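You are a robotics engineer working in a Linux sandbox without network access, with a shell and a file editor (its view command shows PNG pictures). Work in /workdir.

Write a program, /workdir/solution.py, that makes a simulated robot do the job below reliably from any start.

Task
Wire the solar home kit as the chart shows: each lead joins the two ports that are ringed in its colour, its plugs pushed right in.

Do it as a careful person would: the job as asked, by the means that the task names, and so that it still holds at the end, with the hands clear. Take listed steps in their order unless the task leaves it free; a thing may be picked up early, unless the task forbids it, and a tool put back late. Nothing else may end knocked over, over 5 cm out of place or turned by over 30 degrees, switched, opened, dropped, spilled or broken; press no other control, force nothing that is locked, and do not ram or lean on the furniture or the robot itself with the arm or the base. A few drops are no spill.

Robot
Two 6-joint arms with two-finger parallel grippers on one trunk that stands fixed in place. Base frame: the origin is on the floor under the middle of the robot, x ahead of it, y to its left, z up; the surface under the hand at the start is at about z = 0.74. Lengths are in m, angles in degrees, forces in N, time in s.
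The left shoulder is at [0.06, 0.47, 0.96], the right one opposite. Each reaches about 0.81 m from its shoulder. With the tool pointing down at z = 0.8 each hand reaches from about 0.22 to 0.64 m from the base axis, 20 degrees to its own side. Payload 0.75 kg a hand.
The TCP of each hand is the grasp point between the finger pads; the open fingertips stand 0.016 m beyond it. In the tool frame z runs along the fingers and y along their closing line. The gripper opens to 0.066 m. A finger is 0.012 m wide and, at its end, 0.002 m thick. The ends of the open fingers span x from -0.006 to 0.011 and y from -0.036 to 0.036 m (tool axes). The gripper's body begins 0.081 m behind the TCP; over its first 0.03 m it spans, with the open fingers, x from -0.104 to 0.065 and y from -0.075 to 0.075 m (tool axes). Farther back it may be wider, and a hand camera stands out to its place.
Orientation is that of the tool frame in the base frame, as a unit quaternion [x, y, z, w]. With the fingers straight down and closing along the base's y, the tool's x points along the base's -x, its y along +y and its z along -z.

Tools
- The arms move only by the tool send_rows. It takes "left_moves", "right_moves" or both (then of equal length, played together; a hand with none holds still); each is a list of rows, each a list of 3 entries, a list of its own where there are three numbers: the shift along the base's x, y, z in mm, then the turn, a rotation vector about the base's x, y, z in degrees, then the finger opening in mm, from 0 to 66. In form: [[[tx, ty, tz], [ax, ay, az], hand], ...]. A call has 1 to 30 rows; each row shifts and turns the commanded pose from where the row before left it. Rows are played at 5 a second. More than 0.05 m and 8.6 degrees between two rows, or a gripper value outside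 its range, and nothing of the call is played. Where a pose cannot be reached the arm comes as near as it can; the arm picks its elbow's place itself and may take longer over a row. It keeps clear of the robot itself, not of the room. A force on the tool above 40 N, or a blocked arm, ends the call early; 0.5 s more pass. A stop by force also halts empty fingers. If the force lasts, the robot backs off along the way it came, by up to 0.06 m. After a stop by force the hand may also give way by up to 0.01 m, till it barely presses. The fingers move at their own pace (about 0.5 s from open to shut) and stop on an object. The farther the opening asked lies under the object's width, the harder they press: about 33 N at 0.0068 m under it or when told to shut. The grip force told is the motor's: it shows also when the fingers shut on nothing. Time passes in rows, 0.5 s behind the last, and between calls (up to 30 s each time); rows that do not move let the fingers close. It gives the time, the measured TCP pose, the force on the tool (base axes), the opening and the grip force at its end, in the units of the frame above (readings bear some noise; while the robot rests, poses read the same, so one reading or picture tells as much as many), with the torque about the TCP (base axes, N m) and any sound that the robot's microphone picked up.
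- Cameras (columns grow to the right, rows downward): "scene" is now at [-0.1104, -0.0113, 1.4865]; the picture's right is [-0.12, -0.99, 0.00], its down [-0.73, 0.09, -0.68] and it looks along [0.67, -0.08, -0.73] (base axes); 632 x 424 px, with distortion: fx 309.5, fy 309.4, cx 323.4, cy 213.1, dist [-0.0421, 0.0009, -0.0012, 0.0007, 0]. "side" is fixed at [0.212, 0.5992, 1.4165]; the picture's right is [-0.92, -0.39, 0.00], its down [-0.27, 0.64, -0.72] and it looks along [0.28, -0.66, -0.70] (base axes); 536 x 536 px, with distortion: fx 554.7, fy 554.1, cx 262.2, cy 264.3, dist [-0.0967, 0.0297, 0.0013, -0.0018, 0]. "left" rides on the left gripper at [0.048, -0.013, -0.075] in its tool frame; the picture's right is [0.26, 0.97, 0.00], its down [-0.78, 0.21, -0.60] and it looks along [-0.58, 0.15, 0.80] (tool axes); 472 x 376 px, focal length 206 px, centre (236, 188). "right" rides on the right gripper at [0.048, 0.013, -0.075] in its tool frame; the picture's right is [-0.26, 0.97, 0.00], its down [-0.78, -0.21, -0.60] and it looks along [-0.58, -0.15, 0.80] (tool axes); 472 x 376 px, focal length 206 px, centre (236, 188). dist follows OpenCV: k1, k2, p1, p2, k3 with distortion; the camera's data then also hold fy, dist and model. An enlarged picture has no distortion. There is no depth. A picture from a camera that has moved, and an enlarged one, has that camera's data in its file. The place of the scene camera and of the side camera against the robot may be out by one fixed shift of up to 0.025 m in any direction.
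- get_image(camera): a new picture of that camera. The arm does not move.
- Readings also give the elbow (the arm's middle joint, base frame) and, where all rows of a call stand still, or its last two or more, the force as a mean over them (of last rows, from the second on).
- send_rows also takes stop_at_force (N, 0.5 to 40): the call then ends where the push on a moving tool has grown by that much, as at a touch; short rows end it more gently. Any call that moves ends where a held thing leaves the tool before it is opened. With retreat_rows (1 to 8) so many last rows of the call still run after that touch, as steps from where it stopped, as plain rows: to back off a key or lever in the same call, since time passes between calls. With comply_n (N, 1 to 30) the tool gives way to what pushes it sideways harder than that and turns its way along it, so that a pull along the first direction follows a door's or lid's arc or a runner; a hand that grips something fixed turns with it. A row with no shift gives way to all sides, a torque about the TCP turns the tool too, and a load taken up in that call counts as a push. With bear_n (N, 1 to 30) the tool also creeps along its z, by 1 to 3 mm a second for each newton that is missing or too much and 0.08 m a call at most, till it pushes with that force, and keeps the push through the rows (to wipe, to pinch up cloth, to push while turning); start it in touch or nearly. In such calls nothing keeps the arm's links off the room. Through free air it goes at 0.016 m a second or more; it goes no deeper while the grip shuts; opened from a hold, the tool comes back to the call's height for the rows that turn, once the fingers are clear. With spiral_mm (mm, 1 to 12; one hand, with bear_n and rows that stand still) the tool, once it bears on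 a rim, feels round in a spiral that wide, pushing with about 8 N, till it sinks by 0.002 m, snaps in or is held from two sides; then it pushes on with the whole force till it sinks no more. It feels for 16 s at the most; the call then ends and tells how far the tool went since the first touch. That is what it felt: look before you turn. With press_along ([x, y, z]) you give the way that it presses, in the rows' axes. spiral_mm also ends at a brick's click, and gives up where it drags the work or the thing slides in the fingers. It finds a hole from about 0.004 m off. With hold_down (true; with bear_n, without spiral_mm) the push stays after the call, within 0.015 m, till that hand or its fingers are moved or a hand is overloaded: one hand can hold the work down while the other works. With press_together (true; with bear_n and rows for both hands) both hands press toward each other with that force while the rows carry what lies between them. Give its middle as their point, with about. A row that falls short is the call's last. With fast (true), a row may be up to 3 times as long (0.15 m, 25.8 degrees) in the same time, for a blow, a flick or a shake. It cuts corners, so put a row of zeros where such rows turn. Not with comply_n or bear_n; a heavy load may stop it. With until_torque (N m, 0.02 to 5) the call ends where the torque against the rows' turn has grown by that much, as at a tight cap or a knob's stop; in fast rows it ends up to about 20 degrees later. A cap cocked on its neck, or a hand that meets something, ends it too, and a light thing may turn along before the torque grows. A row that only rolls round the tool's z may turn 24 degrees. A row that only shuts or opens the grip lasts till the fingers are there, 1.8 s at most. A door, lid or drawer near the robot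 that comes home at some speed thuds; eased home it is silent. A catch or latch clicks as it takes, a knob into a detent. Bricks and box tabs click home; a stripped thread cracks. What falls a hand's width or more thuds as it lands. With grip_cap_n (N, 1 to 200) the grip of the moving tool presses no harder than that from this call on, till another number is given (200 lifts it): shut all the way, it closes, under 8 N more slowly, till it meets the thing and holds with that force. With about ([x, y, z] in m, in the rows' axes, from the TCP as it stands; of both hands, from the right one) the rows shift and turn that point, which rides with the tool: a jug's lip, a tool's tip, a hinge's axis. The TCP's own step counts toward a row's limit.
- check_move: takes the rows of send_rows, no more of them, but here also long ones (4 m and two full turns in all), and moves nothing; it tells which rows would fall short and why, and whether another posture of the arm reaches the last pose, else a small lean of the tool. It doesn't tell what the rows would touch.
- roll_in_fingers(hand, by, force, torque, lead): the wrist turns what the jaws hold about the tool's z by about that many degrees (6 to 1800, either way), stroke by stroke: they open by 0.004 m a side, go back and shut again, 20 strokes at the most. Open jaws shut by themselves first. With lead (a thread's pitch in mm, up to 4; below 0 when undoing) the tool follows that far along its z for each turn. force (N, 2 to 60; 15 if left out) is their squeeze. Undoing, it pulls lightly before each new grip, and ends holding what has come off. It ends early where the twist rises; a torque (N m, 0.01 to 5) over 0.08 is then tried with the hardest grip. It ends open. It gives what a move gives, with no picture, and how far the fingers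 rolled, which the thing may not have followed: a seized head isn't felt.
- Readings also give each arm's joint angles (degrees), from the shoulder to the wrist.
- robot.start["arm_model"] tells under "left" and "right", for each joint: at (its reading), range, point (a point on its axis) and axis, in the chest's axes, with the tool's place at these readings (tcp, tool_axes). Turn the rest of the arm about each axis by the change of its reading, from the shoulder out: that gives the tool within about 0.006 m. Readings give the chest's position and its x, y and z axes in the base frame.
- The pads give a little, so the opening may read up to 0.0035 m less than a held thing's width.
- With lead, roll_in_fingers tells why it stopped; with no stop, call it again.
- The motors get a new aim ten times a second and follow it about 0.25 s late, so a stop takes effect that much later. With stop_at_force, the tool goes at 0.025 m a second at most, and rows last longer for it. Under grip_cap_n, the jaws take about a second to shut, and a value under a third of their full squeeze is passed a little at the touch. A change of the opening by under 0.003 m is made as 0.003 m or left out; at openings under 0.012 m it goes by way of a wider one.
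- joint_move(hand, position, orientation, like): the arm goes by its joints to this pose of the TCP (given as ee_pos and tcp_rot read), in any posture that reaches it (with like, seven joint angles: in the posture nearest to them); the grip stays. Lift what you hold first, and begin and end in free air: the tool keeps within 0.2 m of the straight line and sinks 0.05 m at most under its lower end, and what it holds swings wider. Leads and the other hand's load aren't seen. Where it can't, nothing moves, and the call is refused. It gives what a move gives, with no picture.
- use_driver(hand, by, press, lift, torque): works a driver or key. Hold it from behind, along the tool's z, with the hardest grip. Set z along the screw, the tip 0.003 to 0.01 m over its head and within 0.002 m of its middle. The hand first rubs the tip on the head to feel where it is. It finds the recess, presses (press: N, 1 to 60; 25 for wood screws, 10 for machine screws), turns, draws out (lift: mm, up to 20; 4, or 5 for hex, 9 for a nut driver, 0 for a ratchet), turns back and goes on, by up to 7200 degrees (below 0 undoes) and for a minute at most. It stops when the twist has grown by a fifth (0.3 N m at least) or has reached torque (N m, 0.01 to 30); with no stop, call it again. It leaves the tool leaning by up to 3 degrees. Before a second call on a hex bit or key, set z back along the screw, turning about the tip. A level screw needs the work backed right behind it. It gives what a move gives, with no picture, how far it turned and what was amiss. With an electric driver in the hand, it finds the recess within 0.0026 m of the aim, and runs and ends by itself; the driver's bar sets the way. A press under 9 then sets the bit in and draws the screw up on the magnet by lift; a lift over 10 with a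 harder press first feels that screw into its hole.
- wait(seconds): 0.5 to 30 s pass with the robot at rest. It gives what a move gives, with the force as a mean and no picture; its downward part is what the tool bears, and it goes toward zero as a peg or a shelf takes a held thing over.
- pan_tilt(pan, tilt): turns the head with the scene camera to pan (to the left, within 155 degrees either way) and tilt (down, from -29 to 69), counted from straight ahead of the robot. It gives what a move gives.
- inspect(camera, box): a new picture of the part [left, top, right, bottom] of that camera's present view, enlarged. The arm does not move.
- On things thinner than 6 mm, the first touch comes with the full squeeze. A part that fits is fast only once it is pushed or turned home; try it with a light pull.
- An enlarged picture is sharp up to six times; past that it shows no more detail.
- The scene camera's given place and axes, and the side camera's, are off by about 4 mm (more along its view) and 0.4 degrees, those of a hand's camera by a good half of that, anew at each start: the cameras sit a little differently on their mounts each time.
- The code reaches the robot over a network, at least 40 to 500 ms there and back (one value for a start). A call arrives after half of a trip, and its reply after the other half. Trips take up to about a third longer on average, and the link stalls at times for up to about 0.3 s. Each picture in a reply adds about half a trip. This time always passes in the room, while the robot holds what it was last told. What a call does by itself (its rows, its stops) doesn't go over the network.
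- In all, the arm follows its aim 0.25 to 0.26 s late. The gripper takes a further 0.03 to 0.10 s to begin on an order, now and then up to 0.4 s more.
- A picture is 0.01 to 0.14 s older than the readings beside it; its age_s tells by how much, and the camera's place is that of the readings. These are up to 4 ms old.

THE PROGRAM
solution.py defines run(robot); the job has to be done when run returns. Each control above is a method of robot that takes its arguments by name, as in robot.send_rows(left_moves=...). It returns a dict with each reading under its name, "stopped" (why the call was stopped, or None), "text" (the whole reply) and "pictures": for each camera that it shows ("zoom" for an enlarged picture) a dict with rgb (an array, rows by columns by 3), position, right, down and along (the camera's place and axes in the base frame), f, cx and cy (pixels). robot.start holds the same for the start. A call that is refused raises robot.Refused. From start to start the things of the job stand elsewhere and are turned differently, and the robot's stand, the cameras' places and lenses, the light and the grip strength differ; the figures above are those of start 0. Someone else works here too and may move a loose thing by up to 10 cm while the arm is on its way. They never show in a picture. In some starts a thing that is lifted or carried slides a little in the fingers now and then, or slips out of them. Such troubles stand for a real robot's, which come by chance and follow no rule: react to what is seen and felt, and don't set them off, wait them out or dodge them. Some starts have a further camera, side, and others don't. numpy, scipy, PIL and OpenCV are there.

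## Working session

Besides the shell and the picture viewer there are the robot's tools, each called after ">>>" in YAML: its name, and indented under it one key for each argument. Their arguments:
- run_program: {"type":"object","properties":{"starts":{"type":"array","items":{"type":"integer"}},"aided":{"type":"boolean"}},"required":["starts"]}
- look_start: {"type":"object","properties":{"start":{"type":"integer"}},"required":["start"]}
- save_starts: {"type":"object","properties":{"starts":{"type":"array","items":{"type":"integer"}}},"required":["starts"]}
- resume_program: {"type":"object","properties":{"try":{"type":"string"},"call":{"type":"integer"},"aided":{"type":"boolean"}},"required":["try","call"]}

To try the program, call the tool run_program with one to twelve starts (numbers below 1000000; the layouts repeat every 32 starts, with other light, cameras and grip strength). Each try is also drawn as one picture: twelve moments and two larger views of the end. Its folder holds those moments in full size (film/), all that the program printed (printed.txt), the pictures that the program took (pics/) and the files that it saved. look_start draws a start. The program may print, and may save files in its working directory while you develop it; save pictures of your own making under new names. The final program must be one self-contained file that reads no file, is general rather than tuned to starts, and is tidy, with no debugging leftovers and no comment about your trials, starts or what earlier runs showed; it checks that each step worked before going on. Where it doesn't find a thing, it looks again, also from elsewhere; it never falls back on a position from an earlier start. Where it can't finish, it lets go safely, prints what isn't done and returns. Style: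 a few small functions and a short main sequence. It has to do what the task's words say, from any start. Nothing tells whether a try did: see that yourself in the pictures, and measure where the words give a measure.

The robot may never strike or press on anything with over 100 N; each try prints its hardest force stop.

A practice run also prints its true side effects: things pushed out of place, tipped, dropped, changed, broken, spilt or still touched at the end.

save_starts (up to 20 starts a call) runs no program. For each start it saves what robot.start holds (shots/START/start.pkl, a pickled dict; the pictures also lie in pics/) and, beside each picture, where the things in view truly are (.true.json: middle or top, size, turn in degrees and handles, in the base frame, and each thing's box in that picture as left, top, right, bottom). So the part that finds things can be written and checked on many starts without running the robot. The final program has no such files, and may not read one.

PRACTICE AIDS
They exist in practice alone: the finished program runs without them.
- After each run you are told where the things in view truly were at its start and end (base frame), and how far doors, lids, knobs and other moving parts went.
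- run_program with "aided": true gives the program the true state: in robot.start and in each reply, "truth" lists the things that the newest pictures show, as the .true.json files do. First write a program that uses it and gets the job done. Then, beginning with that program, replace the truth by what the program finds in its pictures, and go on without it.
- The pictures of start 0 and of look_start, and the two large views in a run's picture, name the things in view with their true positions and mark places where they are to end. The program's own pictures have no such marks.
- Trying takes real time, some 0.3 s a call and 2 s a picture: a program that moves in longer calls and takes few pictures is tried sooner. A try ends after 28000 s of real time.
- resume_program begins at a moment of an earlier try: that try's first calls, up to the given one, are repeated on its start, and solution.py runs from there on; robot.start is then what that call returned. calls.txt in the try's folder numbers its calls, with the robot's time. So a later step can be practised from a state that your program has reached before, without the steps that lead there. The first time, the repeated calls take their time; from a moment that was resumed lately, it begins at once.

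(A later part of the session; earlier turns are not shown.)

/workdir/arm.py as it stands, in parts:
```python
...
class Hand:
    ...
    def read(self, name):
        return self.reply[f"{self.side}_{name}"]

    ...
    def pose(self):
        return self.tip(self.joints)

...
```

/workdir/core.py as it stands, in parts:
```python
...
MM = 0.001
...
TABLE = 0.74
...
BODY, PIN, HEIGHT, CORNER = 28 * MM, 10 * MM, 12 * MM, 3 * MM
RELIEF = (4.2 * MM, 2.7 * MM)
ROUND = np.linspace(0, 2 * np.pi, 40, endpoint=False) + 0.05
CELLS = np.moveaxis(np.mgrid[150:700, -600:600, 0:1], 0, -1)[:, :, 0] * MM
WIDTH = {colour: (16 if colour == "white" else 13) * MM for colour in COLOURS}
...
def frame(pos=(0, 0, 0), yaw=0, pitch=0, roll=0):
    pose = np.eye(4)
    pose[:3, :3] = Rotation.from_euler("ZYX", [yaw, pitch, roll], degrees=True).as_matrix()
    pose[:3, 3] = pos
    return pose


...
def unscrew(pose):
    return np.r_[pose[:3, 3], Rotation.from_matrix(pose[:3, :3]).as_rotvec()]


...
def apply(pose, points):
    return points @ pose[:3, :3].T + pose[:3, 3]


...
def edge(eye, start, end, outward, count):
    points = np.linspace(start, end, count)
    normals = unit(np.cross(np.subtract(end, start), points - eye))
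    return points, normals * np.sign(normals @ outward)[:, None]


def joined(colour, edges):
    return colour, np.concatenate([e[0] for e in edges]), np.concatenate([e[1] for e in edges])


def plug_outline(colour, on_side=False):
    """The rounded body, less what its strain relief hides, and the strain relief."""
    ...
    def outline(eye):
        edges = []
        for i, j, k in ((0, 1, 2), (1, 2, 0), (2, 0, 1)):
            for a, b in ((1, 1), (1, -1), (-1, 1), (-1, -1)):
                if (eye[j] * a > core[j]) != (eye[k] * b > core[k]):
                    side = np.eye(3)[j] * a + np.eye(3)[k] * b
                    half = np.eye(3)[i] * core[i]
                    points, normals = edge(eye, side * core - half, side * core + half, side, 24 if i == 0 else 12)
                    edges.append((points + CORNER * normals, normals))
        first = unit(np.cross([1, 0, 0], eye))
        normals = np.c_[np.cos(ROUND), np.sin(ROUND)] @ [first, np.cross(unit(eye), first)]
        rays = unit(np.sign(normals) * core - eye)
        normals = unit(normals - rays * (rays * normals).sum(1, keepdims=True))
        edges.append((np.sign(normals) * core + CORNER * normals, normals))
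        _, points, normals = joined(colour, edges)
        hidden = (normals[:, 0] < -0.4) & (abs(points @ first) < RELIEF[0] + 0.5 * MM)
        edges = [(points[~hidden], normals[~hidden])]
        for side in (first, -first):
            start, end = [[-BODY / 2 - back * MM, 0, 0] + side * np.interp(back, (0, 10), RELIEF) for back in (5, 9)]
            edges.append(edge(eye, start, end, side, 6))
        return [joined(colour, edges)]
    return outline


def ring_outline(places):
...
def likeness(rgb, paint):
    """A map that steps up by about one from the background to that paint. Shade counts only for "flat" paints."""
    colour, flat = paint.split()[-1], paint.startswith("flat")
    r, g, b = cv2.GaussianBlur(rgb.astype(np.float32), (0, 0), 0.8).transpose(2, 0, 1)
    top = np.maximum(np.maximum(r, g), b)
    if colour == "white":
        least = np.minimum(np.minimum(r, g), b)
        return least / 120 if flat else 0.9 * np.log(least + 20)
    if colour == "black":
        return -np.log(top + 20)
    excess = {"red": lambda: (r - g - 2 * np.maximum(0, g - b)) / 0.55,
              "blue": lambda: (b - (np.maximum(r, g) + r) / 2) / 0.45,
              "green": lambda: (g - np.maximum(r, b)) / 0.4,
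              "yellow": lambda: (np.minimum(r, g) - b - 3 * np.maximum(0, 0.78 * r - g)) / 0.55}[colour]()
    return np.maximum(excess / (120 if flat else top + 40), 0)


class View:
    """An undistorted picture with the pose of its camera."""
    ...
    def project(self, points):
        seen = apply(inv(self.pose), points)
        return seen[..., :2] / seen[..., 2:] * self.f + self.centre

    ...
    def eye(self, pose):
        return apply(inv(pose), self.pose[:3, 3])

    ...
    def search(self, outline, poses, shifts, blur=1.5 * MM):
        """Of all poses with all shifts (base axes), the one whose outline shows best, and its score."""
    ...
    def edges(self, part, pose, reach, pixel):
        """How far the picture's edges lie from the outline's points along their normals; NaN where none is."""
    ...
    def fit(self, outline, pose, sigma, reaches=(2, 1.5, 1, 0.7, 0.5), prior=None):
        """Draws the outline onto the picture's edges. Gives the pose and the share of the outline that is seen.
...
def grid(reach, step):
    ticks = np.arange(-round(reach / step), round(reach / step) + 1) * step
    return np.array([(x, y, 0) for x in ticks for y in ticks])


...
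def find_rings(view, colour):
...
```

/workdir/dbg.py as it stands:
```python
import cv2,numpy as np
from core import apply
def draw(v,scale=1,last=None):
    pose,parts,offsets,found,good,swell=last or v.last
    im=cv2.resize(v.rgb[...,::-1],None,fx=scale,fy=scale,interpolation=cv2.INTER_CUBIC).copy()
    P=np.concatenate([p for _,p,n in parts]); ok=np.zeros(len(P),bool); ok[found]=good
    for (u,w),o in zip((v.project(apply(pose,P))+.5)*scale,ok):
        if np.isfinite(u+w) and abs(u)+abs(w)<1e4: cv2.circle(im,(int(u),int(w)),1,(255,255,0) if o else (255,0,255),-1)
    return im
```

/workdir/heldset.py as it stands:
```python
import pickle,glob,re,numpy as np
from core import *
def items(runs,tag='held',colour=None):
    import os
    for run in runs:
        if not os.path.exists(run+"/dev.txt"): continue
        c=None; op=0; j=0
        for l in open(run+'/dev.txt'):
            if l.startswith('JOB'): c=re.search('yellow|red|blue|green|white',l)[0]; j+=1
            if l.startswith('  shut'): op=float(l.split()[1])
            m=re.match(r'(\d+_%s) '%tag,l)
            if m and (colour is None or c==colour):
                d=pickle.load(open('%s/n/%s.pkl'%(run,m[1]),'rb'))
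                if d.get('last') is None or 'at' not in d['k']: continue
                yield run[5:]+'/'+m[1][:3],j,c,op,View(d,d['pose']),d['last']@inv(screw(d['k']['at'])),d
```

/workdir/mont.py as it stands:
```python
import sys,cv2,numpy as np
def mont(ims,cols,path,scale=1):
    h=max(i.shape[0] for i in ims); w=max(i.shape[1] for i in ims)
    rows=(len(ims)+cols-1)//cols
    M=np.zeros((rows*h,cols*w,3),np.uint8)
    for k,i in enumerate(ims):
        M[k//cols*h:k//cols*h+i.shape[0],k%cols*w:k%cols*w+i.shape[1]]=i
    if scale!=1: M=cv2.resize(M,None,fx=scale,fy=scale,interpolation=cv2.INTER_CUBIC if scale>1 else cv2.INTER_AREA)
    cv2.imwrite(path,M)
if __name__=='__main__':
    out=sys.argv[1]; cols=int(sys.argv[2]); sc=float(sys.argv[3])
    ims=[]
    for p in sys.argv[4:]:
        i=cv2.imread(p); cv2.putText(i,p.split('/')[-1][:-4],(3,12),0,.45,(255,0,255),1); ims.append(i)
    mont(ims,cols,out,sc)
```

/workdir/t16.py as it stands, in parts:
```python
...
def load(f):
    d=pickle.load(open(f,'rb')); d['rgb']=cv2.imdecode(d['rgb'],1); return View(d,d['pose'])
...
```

View /workdir/v/a.png

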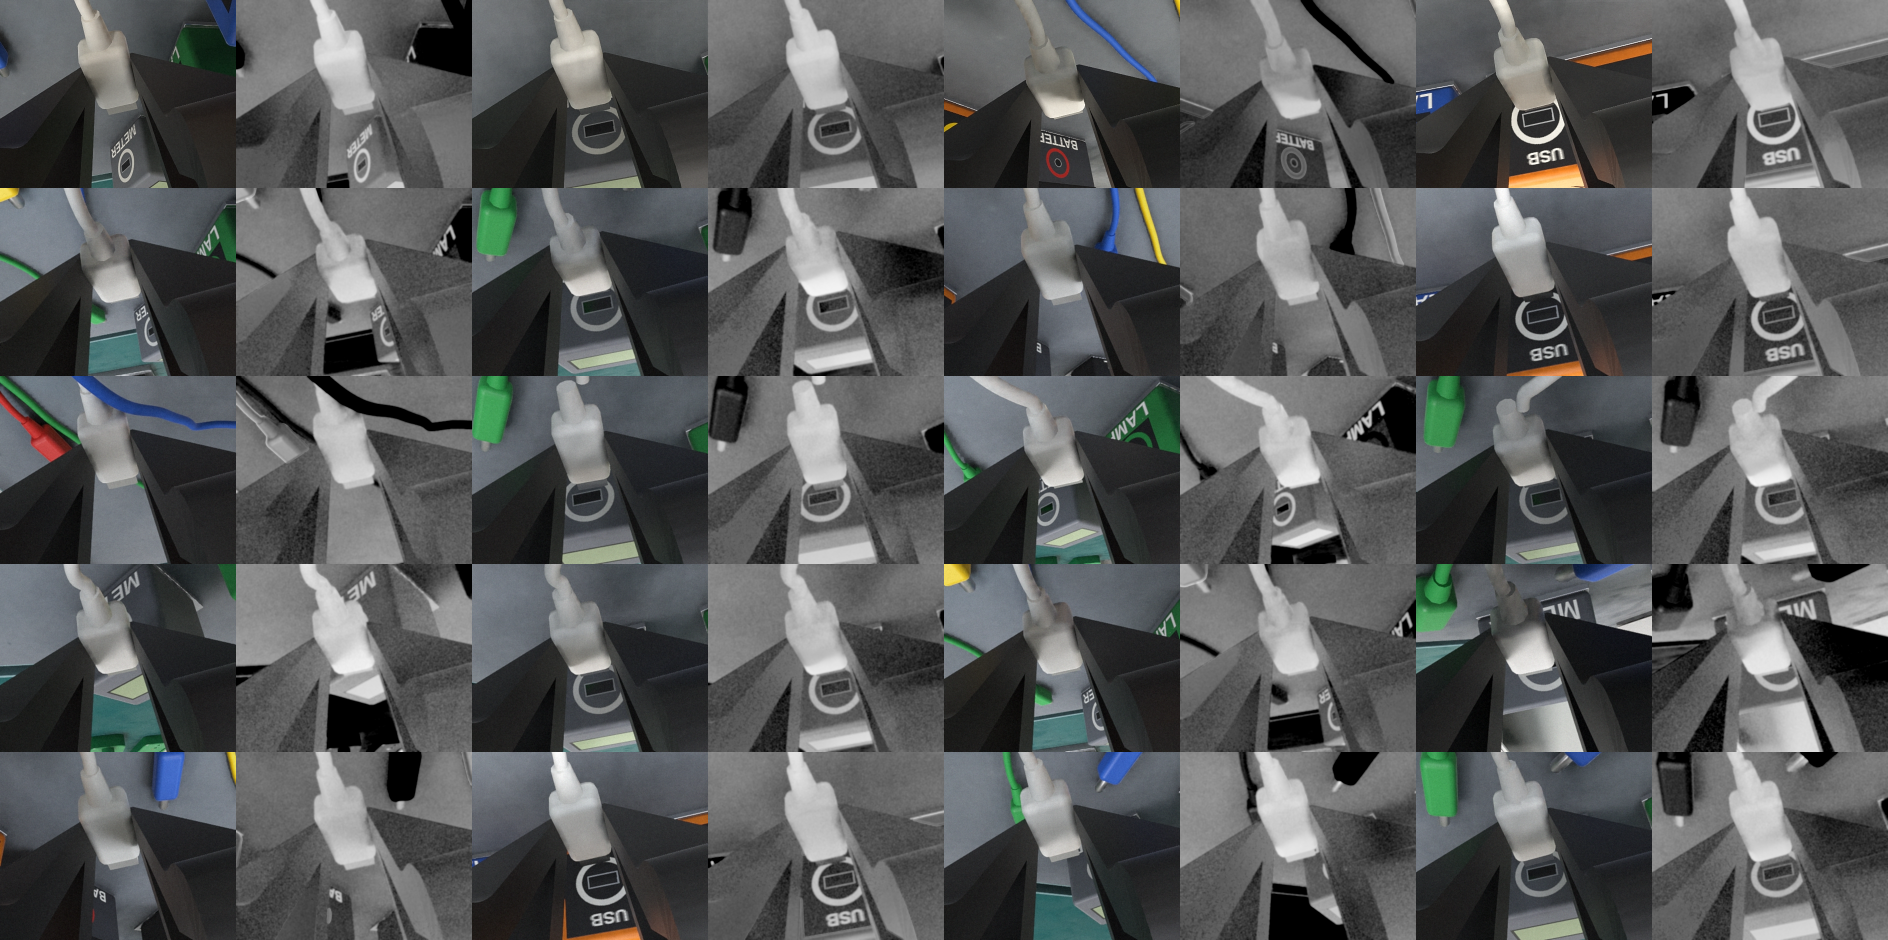

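```bash
cd /workdir && python3 - <<'E'
import re
s=open('core.py').read()
s=s.replace("""        least = np.minimum(np.minimum(r, g), b)
        return least / 120 if flat else 0.9 * np.log(least + 20)
""","""        least, warmth = np.minimum(np.minimum(r, g), b), np.log((r + 20) / (b + 20))
        return least / 120 if flat else 0.9 * np.log(least + 20) + 3 * np.minimum(warmth - np.median(warmth), 0.1)
""")
open('core.py','w').write(s)
E
cat > t19.py <<'E'
from heldset import *
import sys
from dbg import draw
from mont import mont
np.set_printoptions(precision=1,suppress=True,linewidth=200)
def sight(view,outline,guess):
    pitched = [guess @ frame(pitch=pitch) for pitch in range(-18, 19, 3)]
    found, score = view.search(outline, pitched, grid(7 * MM, 0.7 * MM)[:, [0, 2, 1]] @ guess[:3, :3].T, 0.7 * MM)
    fits=[]
    for start in (guess,found):
        fits.append(view.fit(outline, start, (3, 0.5, 1.5, 0.5, 5, 1), (1.5, 1, 0.7, 0.5, 0.5), guess)+(view.last,))
    k=int(fits[1][1]>fits[0][1]+.08)
    return fits[k]+(k,fits[0][1],fits[1][1])
last=None; ims=[]
for name,j,c,op,v,guess,d in items(sys.argv[2:],colour=sys.argv[1]):
    if (name[:-4],j)!=last: held=inv(v.pose)@guess; last=(name[:-4],j); print()
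    g=v.pose@held
    f,seen,L,k,s0,s1=sight(v,plug_outline(c,op<WIDTH[c]-1.65*MM),g)
    print(name[-3:],k,'%.2f %.2f'%(s0,s1),unscrew(inv(g)@f)*[1e3,1e3,1e3,57,57,57],'old %.2f'%d['k']['seen'])
    held=inv(v.pose)@f; ims.append(draw(v,1,L))
mont(ims[:30],6,'v/a.png',.65)
E
python3 t19.py white runs/020_start14
```

```text
025 0 0.81 0.69 [ 0.6 -0.1 -0.6  0.  -1.2 -1.1] old 0.41
026 0 0.72 0.72 [ 0.5 -0.1  0.2  0.  -4.   0.1] old 0.43
027 0 0.69 0.69 [-0.1  0.1  0.   0.  -0.1  0.3] old 0.44
029 0 0.61 0.61 [ 0.3 -0.  -0.1  0.   0.3  0.1] old 0.49
031 0 0.65 0.65 [ 0.1 -0.3 -0.3 -0.  -1.1 -0.6] old 0.52
033 1 0.73 0.82 [-0.3  0.1 -0.2  0.   4.  -0.1] old 0.59
035 0 0.73 0.73 [ 0.2 -0.  -0.1  0.   0.5 -0. ] old 0.52
037 0 0.74 0.61 [-0.1 -0.  -0.1 -0.  -0.5  0.2] old 0.43
039 0 0.82 0.82 [ 0.1  0.   0.1  0.   0.4 -0. ] old 0.64
041 0 0.71 0.71 [-0.  -0.   0.   0.  -0.1 -0. ] old 0.53
043 0 0.62 0.62 [ 0.5 -0.1  0.3 -0.  -3.5  0.2] old 0.57
045 0 0.66 0.64 [ 0.1 -0.1 -0.  -0.  -0.4 -0. ] old 0.55
047 0 0.61 0.62 [ 0.2 -0.1 -0.2 -0.1 -0.1  0. ] old 0.57
049 0 0.64 0.65 [ 0.2 -0.1 -0.1 -0.  -0.1  0. ] old 0.64
051 0 0.65 0.65 [ 0.1  0.   0.  -0.   0.4 -0.1] old 0.37

056 0 0.85 0.85 [ 1.5 -0.1  0.5  0.  -0.2 -0.1] old 0.85
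057 0 0.72 0.72 [-0.2  0.1  0.2 -0.  -0.4  0.2] old 0.70
058 0 0.85 0.85 [-0.  -0.  -0.1  0.   0.4 -0.1] old 0.83
060 0 0.86 0.86 [-0.1 -0.   0.1  0.  -0.2 -0. ] old 0.85
062 0 0.82 0.82 [-0.  -0.   0.   0.  -0.1 -0. ] old 0.82
064 0 0.83 0.83 [-0.   0.   0.   0.  -0.1  0.1] old 0.81
066 0 0.82 0.82 [-0.1  0.   0.1 -0.   0.2 -0. ] old 0.80

072 0 0.69 0.69 [-0.2 -0.2 -0.3 -0.1 -6.  -0.7] old 0.66
073 1 0.64 0.87 [ 0.7 -0.  -2.3 -0.1  7.  -0.2] old 0.80
074 0 0.88 0.88 [ 0.3 -0.1 -0.4 -0.1 -0.4 -0. ] old 0.88
076 0 0.89 0.89 [ 0.1 -0.  -0.1 -0.1 -0.2  0. ] old 0.89
078 0 0.88 0.88 [ 0.   0.  -0.  -0.1 -0.1  0.1] old 0.85
080 0 0.88 0.88 [-0.1  0.   0.1 -0.1  0.4 -0.1] old 0.88
082 0 0.88 0.88 [-0.   0.   0.  -0.1 -0.1 -0. ] old 0.88
```

View /workdir/v/a.png

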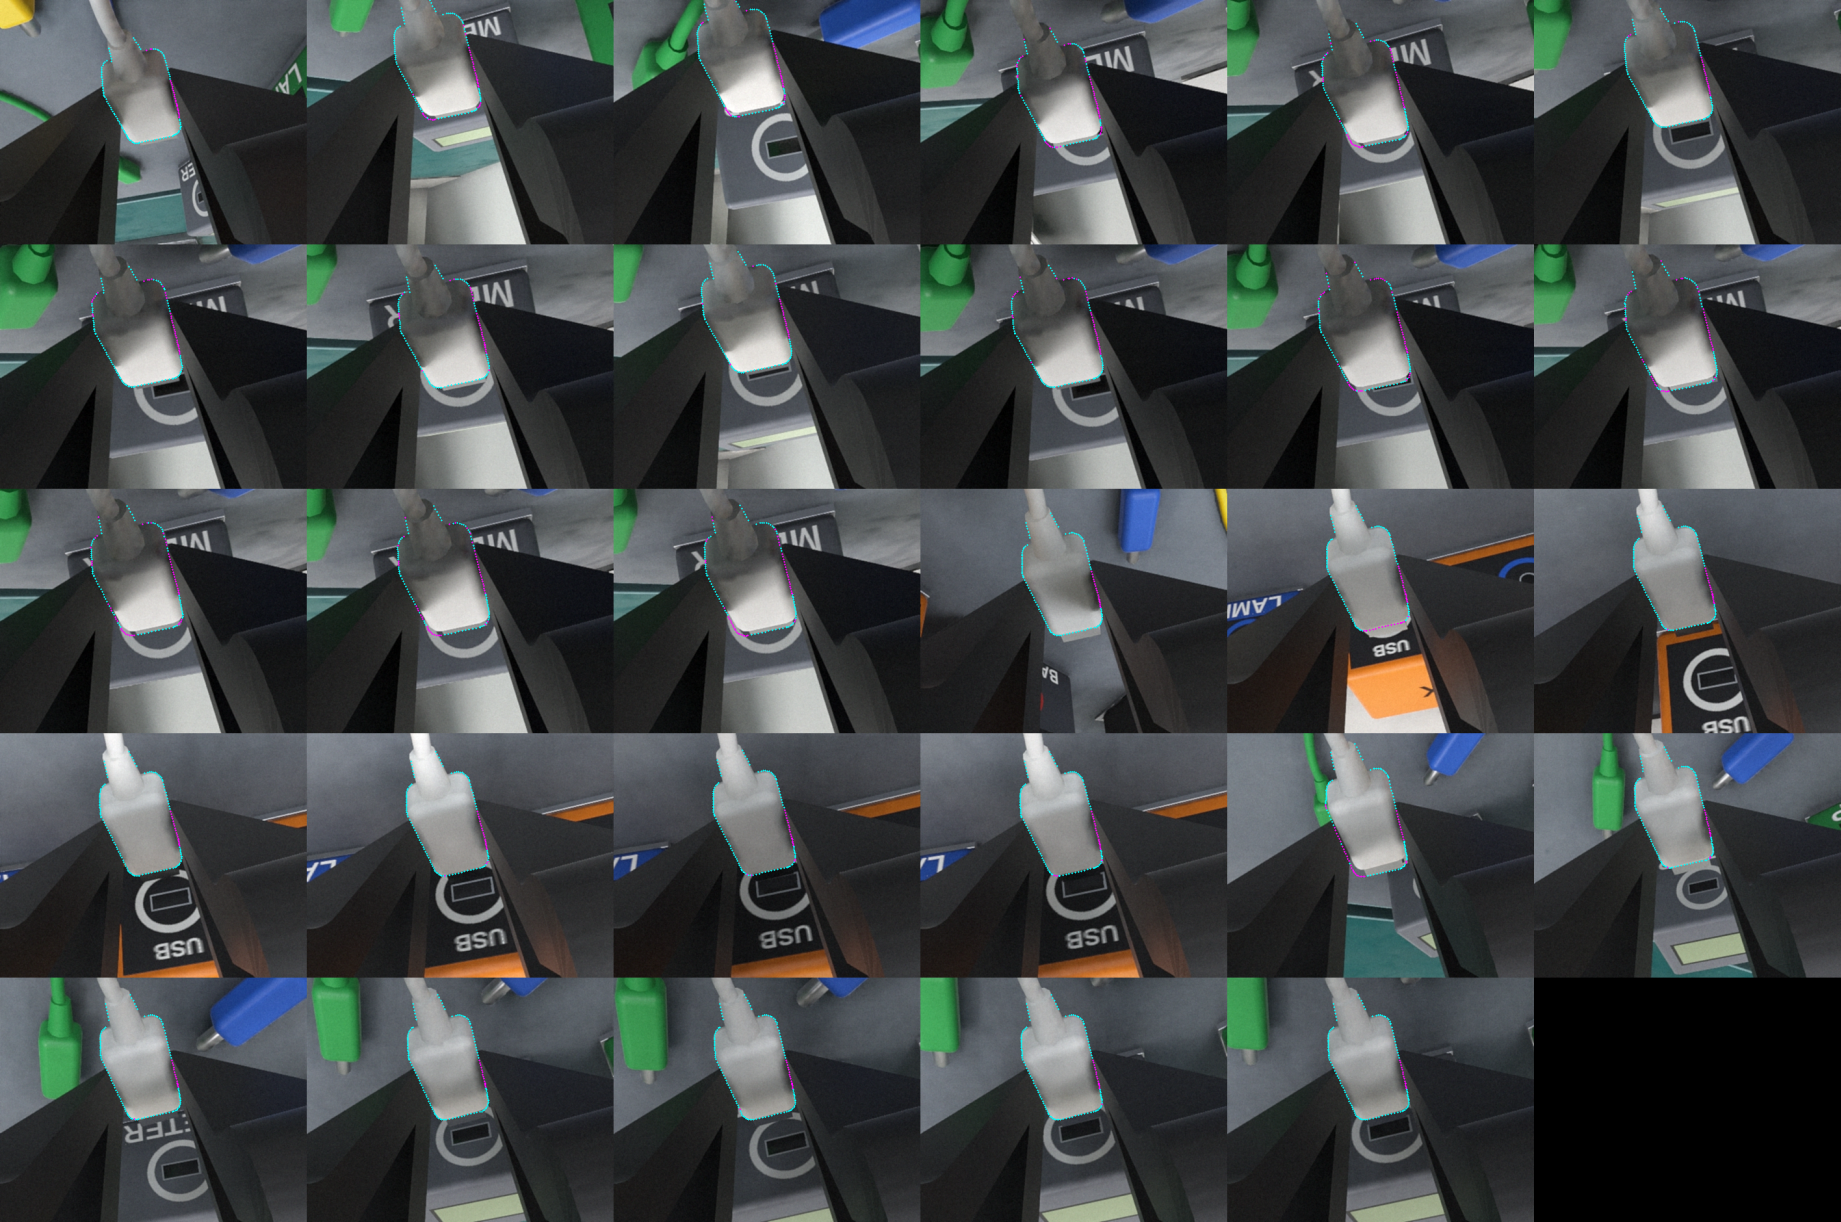

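```bash
cd /workdir && cat > t20.py <<'E'
from heldset import *
from mont import mont
ims=[]
for name,j,c,op,v,guess,d in items(['runs/020_start14','runs/016_start0'],colour='white'):
    if name[-3:] not in ('056','058','060','074') and not (name.startswith('016') and len(ims)<8): continue
    P=d['last']; S=5
    im=cv2.resize(np.clip((v.rgb[...,::-1]/255.)**.7*255,0,255).astype(np.uint8),None,fx=S,fy=S,interpolation=cv2.INTER_CUBIC)
    for x,col in ((23,(0,0,255)),(24,(0,255,0)),(26,(255,0,0))):
        for y in (-6,-3,0,3,6):
            u=(v.project(apply(P,np.array([x,y,2.25])*MM))+.5)*S; cv2.circle(im,tuple(u.astype(int)),3,col,-1)
    u=((v.project(apply(P,np.array([18,0,2.25])*MM))+.5)*S).astype(int)
    ims.append(im[u[1]-170:u[1]+170,u[0]-270:u[0]+270])
mont(ims[:9],3,'v/a.png',1)
E
python3 t20.py
```

```text
(no output)
```

View /workdir/v/a.png

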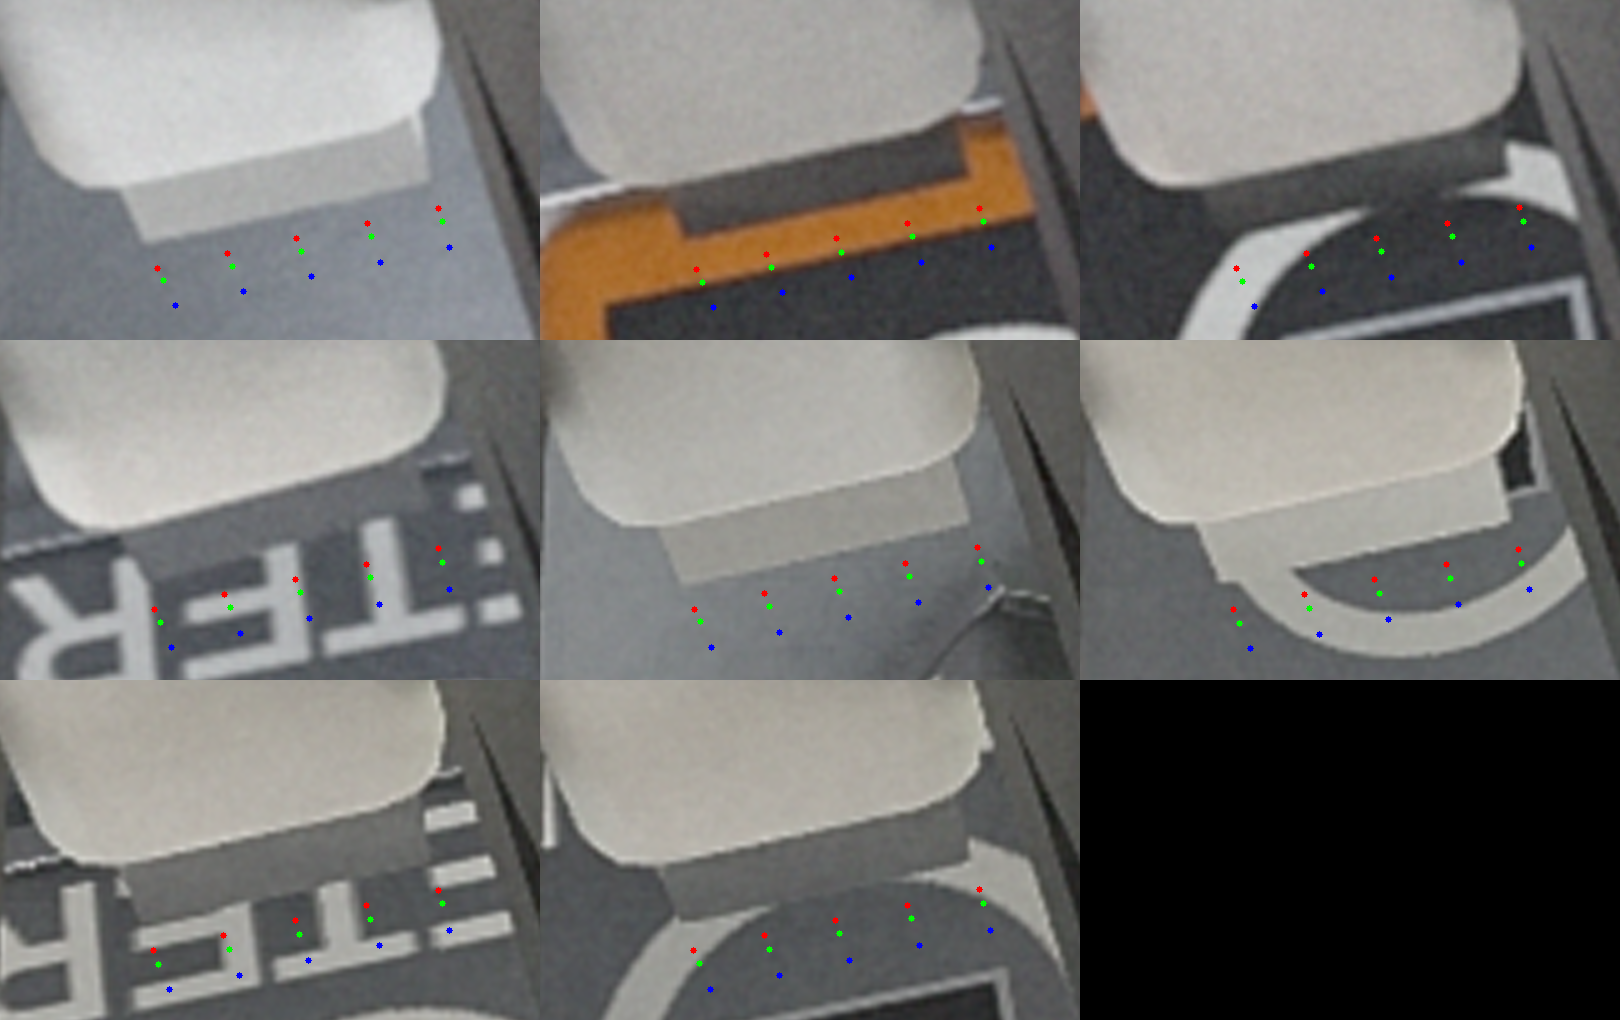

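```bash
cd /workdir && python3 - <<'E'
s=open('core.py').read()
s=s.replace("""            edges.append(edge(eye, start, end, side, 6))
        return [joined(colour, edges)]
""","""            edges.append(edge(eye, start, end, side, 6))
        if colour == "white" and eye[0] < 0 and not on_side:
            edges.append(edge(eye, TONGUE * [1, -1, 1], TONGUE, [1, 0, 0], 12))
        return [joined(colour, edges)]
""").replace("RELIEF = (4.2 * MM, 2.7 * MM)\n","RELIEF = (4.2 * MM, 2.7 * MM)\nTONGUE = np.array([21, 5.5, 2.25]) * MM\n")
open('core.py','w').write(s)
E
sed -i 's/+.08)/+.03)/' t19.py; python3 t19.py white runs/020_start14 runs/016_start0 runs/019_start14
```

```text
025 0 0.82 0.82 [ 0.7 -0.1 -0.6  0.1 -1.2 -1.1] old 0.41
026 0 0.84 0.84 [ 0.2 -0.1 -0.1  0.  -0.3 -0.3] old 0.43
027 0 0.80 0.80 [ 0.1 -0.  -0.1  0.   0.  -0.1] old 0.44
029 0 0.75 0.76 [ 0.2 -0.  -0.1  0.  -0.2  0.1] old 0.49
031 0 0.73 0.73 [-0.   0.   0.   0.  -0.   0.1] old 0.52
033 0 0.84 0.84 [-0.1  0.   0.1  0.   0.2 -0.1] old 0.59
035 0 0.73 0.73 [ 0.3 -0.  -0.1  0.   0.   0. ] old 0.52
037 0 0.77 0.77 [-0.  -0.  -0.1 -0.  -0.3  0.1] old 0.43
039 0 0.83 0.83 [ 0.1 -0.   0.1 -0.   0.3  0. ] old 0.64
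041 0 0.72 0.72 [ 0. -0. -0.  0. -0. -0.] old 0.53
043 0 0.73 0.73 [-0.3  0.   0.   0.  -0.5  0.1] old 0.57
045 0 0.73 0.74 [ 0.1 -0.  -0.   0.  -0.2  0.1] old 0.55
047 0 0.72 0.73 [-0.   0.   0.1  0.   0.4  0.1] old 0.57
049 0 0.74 0.74 [0.  0.  0.  0.  0.1 0.1] old 0.64
051 0 0.72 0.72 [ 0.2 -0.  -0.1 -0.  -0.1 -0. ] old 0.37

056 0 0.86 0.86 [ 1.6 -0.1  0.4  0.  -0.7 -0. ] old 0.85
057 0 0.70 0.70 [-0.2  0.1  0.3 -0.  -0.3  0.2] old 0.70
058 0 0.85 0.85 [ 0.2 -0.1 -0.3  0.1 -0.6  0. ] old 0.83
060 0 0.82 0.82 [-0.1 -0.   0.1  0.   0.2 -0.1] old 0.85
062 0 0.78 0.79 [-0.1  0.   0.2  0.   0.5 -0.1] old 0.82
064 0 0.84 0.84 [ 0.   0.  -0.   0.  -0.5  0.1] old 0.81
066 0 0.77 0.77 [-0.1  0.   0.1 -0.   0.5 -0.1] old 0.80

072 1 0.64 0.87 [ 0.4 -0.1 -2.2 -0.2  1.8 -0.8] old 0.66
073 0 0.83 0.83 [ 0.6 -0.1 -0.6 -0.1 -0.9 -0. ] old 0.80
074 0 0.84 0.84 [ 0.  -0.  -0.1 -0.1 -0.  -0. ] old 0.88
076 0 0.89 0.89 [ 0.  -0.  -0.  -0.1  0.5 -0.1] old 0.89
078 0 0.85 0.85 [ 0.1  0.  -0.  -0.1 -0.7  0.1] old 0.85
080 0 0.88 0.89 [-0.1  0.   0.1 -0.1  0.3 -0. ] old 0.88
082 0 0.89 0.89 [-0.1  0.   0.1 -0.1  0.5 -0.1] old 0.88

025 0 0.89 0.89 [ 0.3 -0.  -0.4  0.  -0.5 -0. ] old 0.78
026 0 0.86 0.86 [ 0.3 -0.  -0.1  0.  -0.2 -0.3] old 0.80
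027 0 0.83 0.83 [ 0.  -0.  -0.   0.   0.2 -0.1] old 0.85
029 0 0.83 0.83 [-0.1  0.   0.1 -0.   0.2  0.1] old 0.85
031 0 0.87 0.87 [-0.  -0.  -0.   0.   0.1 -0.1] old 0.85
033 0 0.85 0.85 [-0.  0.  0. -0. -0.  0.] old 0.85
035 0 0.86 0.86 [ 0.1 -0.  -0.1 -0.  -0.3  0.1] old 0.85
037 0 0.87 0.87 [ 0. -0. -0.  0.  0. -0.] old 0.85
039 0 0.85 0.85 [-0.   0.   0.   0.  -0.   0.1] old 0.82

045 0 0.76 0.76 [ 2.3 -0.1  2.2 -0.   1.5  0. ] old 0.58
046 0 0.78 0.78 [-0.4 -0.   0.2 -0.   0.  -0.1] old 0.76
047 0 0.85 0.85 [-0.2  0.1  0.1 -0.1  0.2  0. ] old 0.85
049 0 0.83 0.76 [-0.  -0.   0.  -0.1  0.3 -0.2] old 0.79
051 0 0.76 0.76 [-0.1  0.   0.  -0.   0.2 -0. ] old 0.81
053 0 0.82 0.82 [-0.   0.   0.  -0.  -0.1  0.1] old 0.80
055 0 0.81 0.81 [-0.  -0.   0.  -0.  -0.2 -0. ] old 0.78

025 0 0.73 0.73 [2.4 0.  1.1 0.  1.4 0.1] old 0.60
026 0 0.72 0.72 [ 0.2 -0.1 -0.   0.  -0.3 -0.4] old 0.74
027 0 0.76 0.76 [ 0.5 -0.1 -0.3  0.  -0.7  0.1] old 0.68
029 0 0.80 0.81 [-0.4  0.1  0.3  0.   1.5 -0.3] old 0.74
031 0 0.80 0.80 [-0.2  0.   0.1 -0.   0.2 -0.2] old 0.79
033 0 0.78 0.78 [-0.1  0.   0.1 -0.  -0.2  0.1] old 0.80
035 0 0.80 0.80 [-0.1  0.   0.  -0.  -0.  -0. ] old 0.80

041 0 0.87 0.87 [ 1.1 -0.1  0.4  0.  -0.8 -0. ] old 0.82
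042 0 0.75 0.64 [-0.3  0.   0.3  0.  -0.   0.2] old 0.74
043 0 0.86 0.86 [ 0.2 -0.1 -0.3  0.1 -0.8  0.2] old 0.85
045 0 0.84 0.84 [-0.2  0.1  0.3  0.   1.1 -0.2] old 0.85
047 0 0.76 0.77 [-0.   0.   0.   0.   0.  -0.1] old 0.83
049 0 0.76 0.76 [-0.2  0.1  0.2 -0.   0.2  0.1] old 0.82
051 0 0.85 0.85 [ 0.2 -0.  -0.2  0.  -1.1  0.2] old 0.82
053 0 0.78 0.78 [-0.   0.   0.  -0.   0.7 -0.1] old 0.82
055 0 0.77 0.77 [-0.  -0.   0.  -0.   0.2 -0.1] old 0.82
057 0 0.76 0.76 [-0.1  0.   0.1 -0.   0.1  0.1] old 0.81

129 0 0.74 0.74 [ 0.5  0.  -1.4  0.  -0.6 -0.1] old 0.69
130 0 0.89 0.89 [ 0.4 -0.  -0.4 -0.  -0.6 -1. ] old 0.68
131 0 0.82 0.82 [-0.1  0.1  0.   0.  -0.  -0.2] old 0.88
133 0 0.89 0.89 [-0.5  0.1  0.   0.1  0.5 -1.8] old 0.89
135 0 0.21 0.17 [ 0.4  0.1  0.1  0.  -0.5 -0.2] old 0.07

174 0 0.80 0.80 [ 1.9  0.1 -0.4  0.  -0.1  0.4] old 0.63
175 0 0.80 0.80 [ 0.2 -0.  -0.1  0.   0.3 -0.2] old 0.64
176 0 0.70 0.70 [-0.2 -0.  -0.1  0.   2.  -0.3] old 0.76
178 0 0.77 0.77 [ 0.2  0.   0.2  0.1 -1.7  0.3] old 0.74
180 0 0.84 0.74 [-0.2  0.1  0.2  0.   1.7 -0.3] old 0.76
182 1 0.71 0.81 [ 0.1 -0.  -0.1  0.  -1.8  0.2] old 0.77
184 0 0.82 0.82 [ 0.1 -0.  -0.1  0.  -0.2  0.1] old 0.79
186 0 0.83 0.83 [-0.   0.   0.   0.1  0.2 -0.1] old 0.80

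382 0 0.79 0.79 [ 0.3  0.  -0.3  0.   0.  -0.4] old 0.76
383 0 0.83 0.83 [ 0.3 -0.  -0.1  0.1 -0.1 -0.2] old 0.65
384 0 0.80 0.81 [-0.1  0.   0.1  0.   0.5 -0. ] old 0.83
386 0 0.85 0.85 [-0.   0.   0.   0.  -0.2 -0.1] old 0.82
388 0 0.78 0.78 [-0.   0.   0.   0.1 -0.2  0.1] old 0.85
390 0 0.84 0.84 [-0.   0.   0.   0.   0.1  0. ] old 0.85
392 0 0.86 0.86 [-0.1  0.   0.   0.  -0.1  0. ] old 0.84
```

```bash
cd /workdir && cat t17.py; cat > t21.py <<'E'
import pickle,glob
from core import *
from mont import mont
ims=[]
for run,bx in (('020_start14',None),('019_start3',None),('016_start0',None)):
    f=sorted(glob.glob('runs/%s/n/*scene.pkl'%run))
    if not f: continue
    d=pickle.load(open(f[-1 if run[:3]=='020' else 0],'rb'))
    if d['rgb'].ndim<3: d['rgb']=cv2.imdecode(d['rgb'],1)
    v=View(d,d['pose']); b=min(find_rings(v,'blue'),key=lambda p:-p[1,3]); im=v.rgb[...,::-1].copy()
    for dep in (.1,.15,.2,.25):
        for y in np.arange(-.4,.51,.05):
            u=v.project(np.array([b[0,3]-dep,b[1,3]+y,TABLE])).astype(int); cv2.circle(im,tuple(u),4,(255,0,255) if round(y*100)%10==0 else (0,255,255),-1)
            if dep==.25 and round(y*100)%10==0: cv2.putText(im,'%.1f'%y,tuple(u+[0,25]),0,.7,(255,0,255),2)
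    ims.append(im[250:])
mont(ims,1,'v/a.png',.8)
E
python3 t21.py
```

```text
# offline planning check on mosaics
import pickle,types,time,sys,builtins
import job,arm
from job import *
job.log=arm.log=print; job.note=lambda *a,**k:None
np.set_printoptions(precision=0,suppress=True)
M=pickle.load(open('mosaics.pkl','rb'))
for s in map(int,sys.argv[1:]):
    job.photograph=lambda r:View(M[s]['pic'],camera_pose(M[s]['pic']))
    robot=types.SimpleNamespace(start=pickle.load(open(f'shots/{s}/start.pkl','rb')),pan_tilt=lambda **k:0)
    hands=[Hand(robot,x) for x in('left','right')]; kit=Kit(robot,0); t=time.time(); kit.survey(); print('survey %.1f'%(time.time()-t))
    for c in COLOURS:
        t=time.time(); J=list(jobs_for(kit,hands,c,[])); out=[]
        for kind in (0,1):
            j=min([j for j in J if (j.port is None)==kind],key=lambda j:j.cost,default=None)
            if j: out.append('%s %s y%d tilt%d lean%d/%d c%.1f'%('spot' if kind else 'port',j.hand.side,j.plug[1,3]*1e3,j.tilt,j.lean,j.port_lean,j.cost))
        t1=time.time()
        job.log=lambda *a:out.append(' '.join(str(np.round(x,1)) if not isinstance(x,str) else x for x in a))
        try: clear_spot(kit,j)
        except Trouble as e: out.append(str(e))
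        job.log=print
        print(s,c,*out,'| %.1f %.1f'%(t1-t,time.time()-t1))
```

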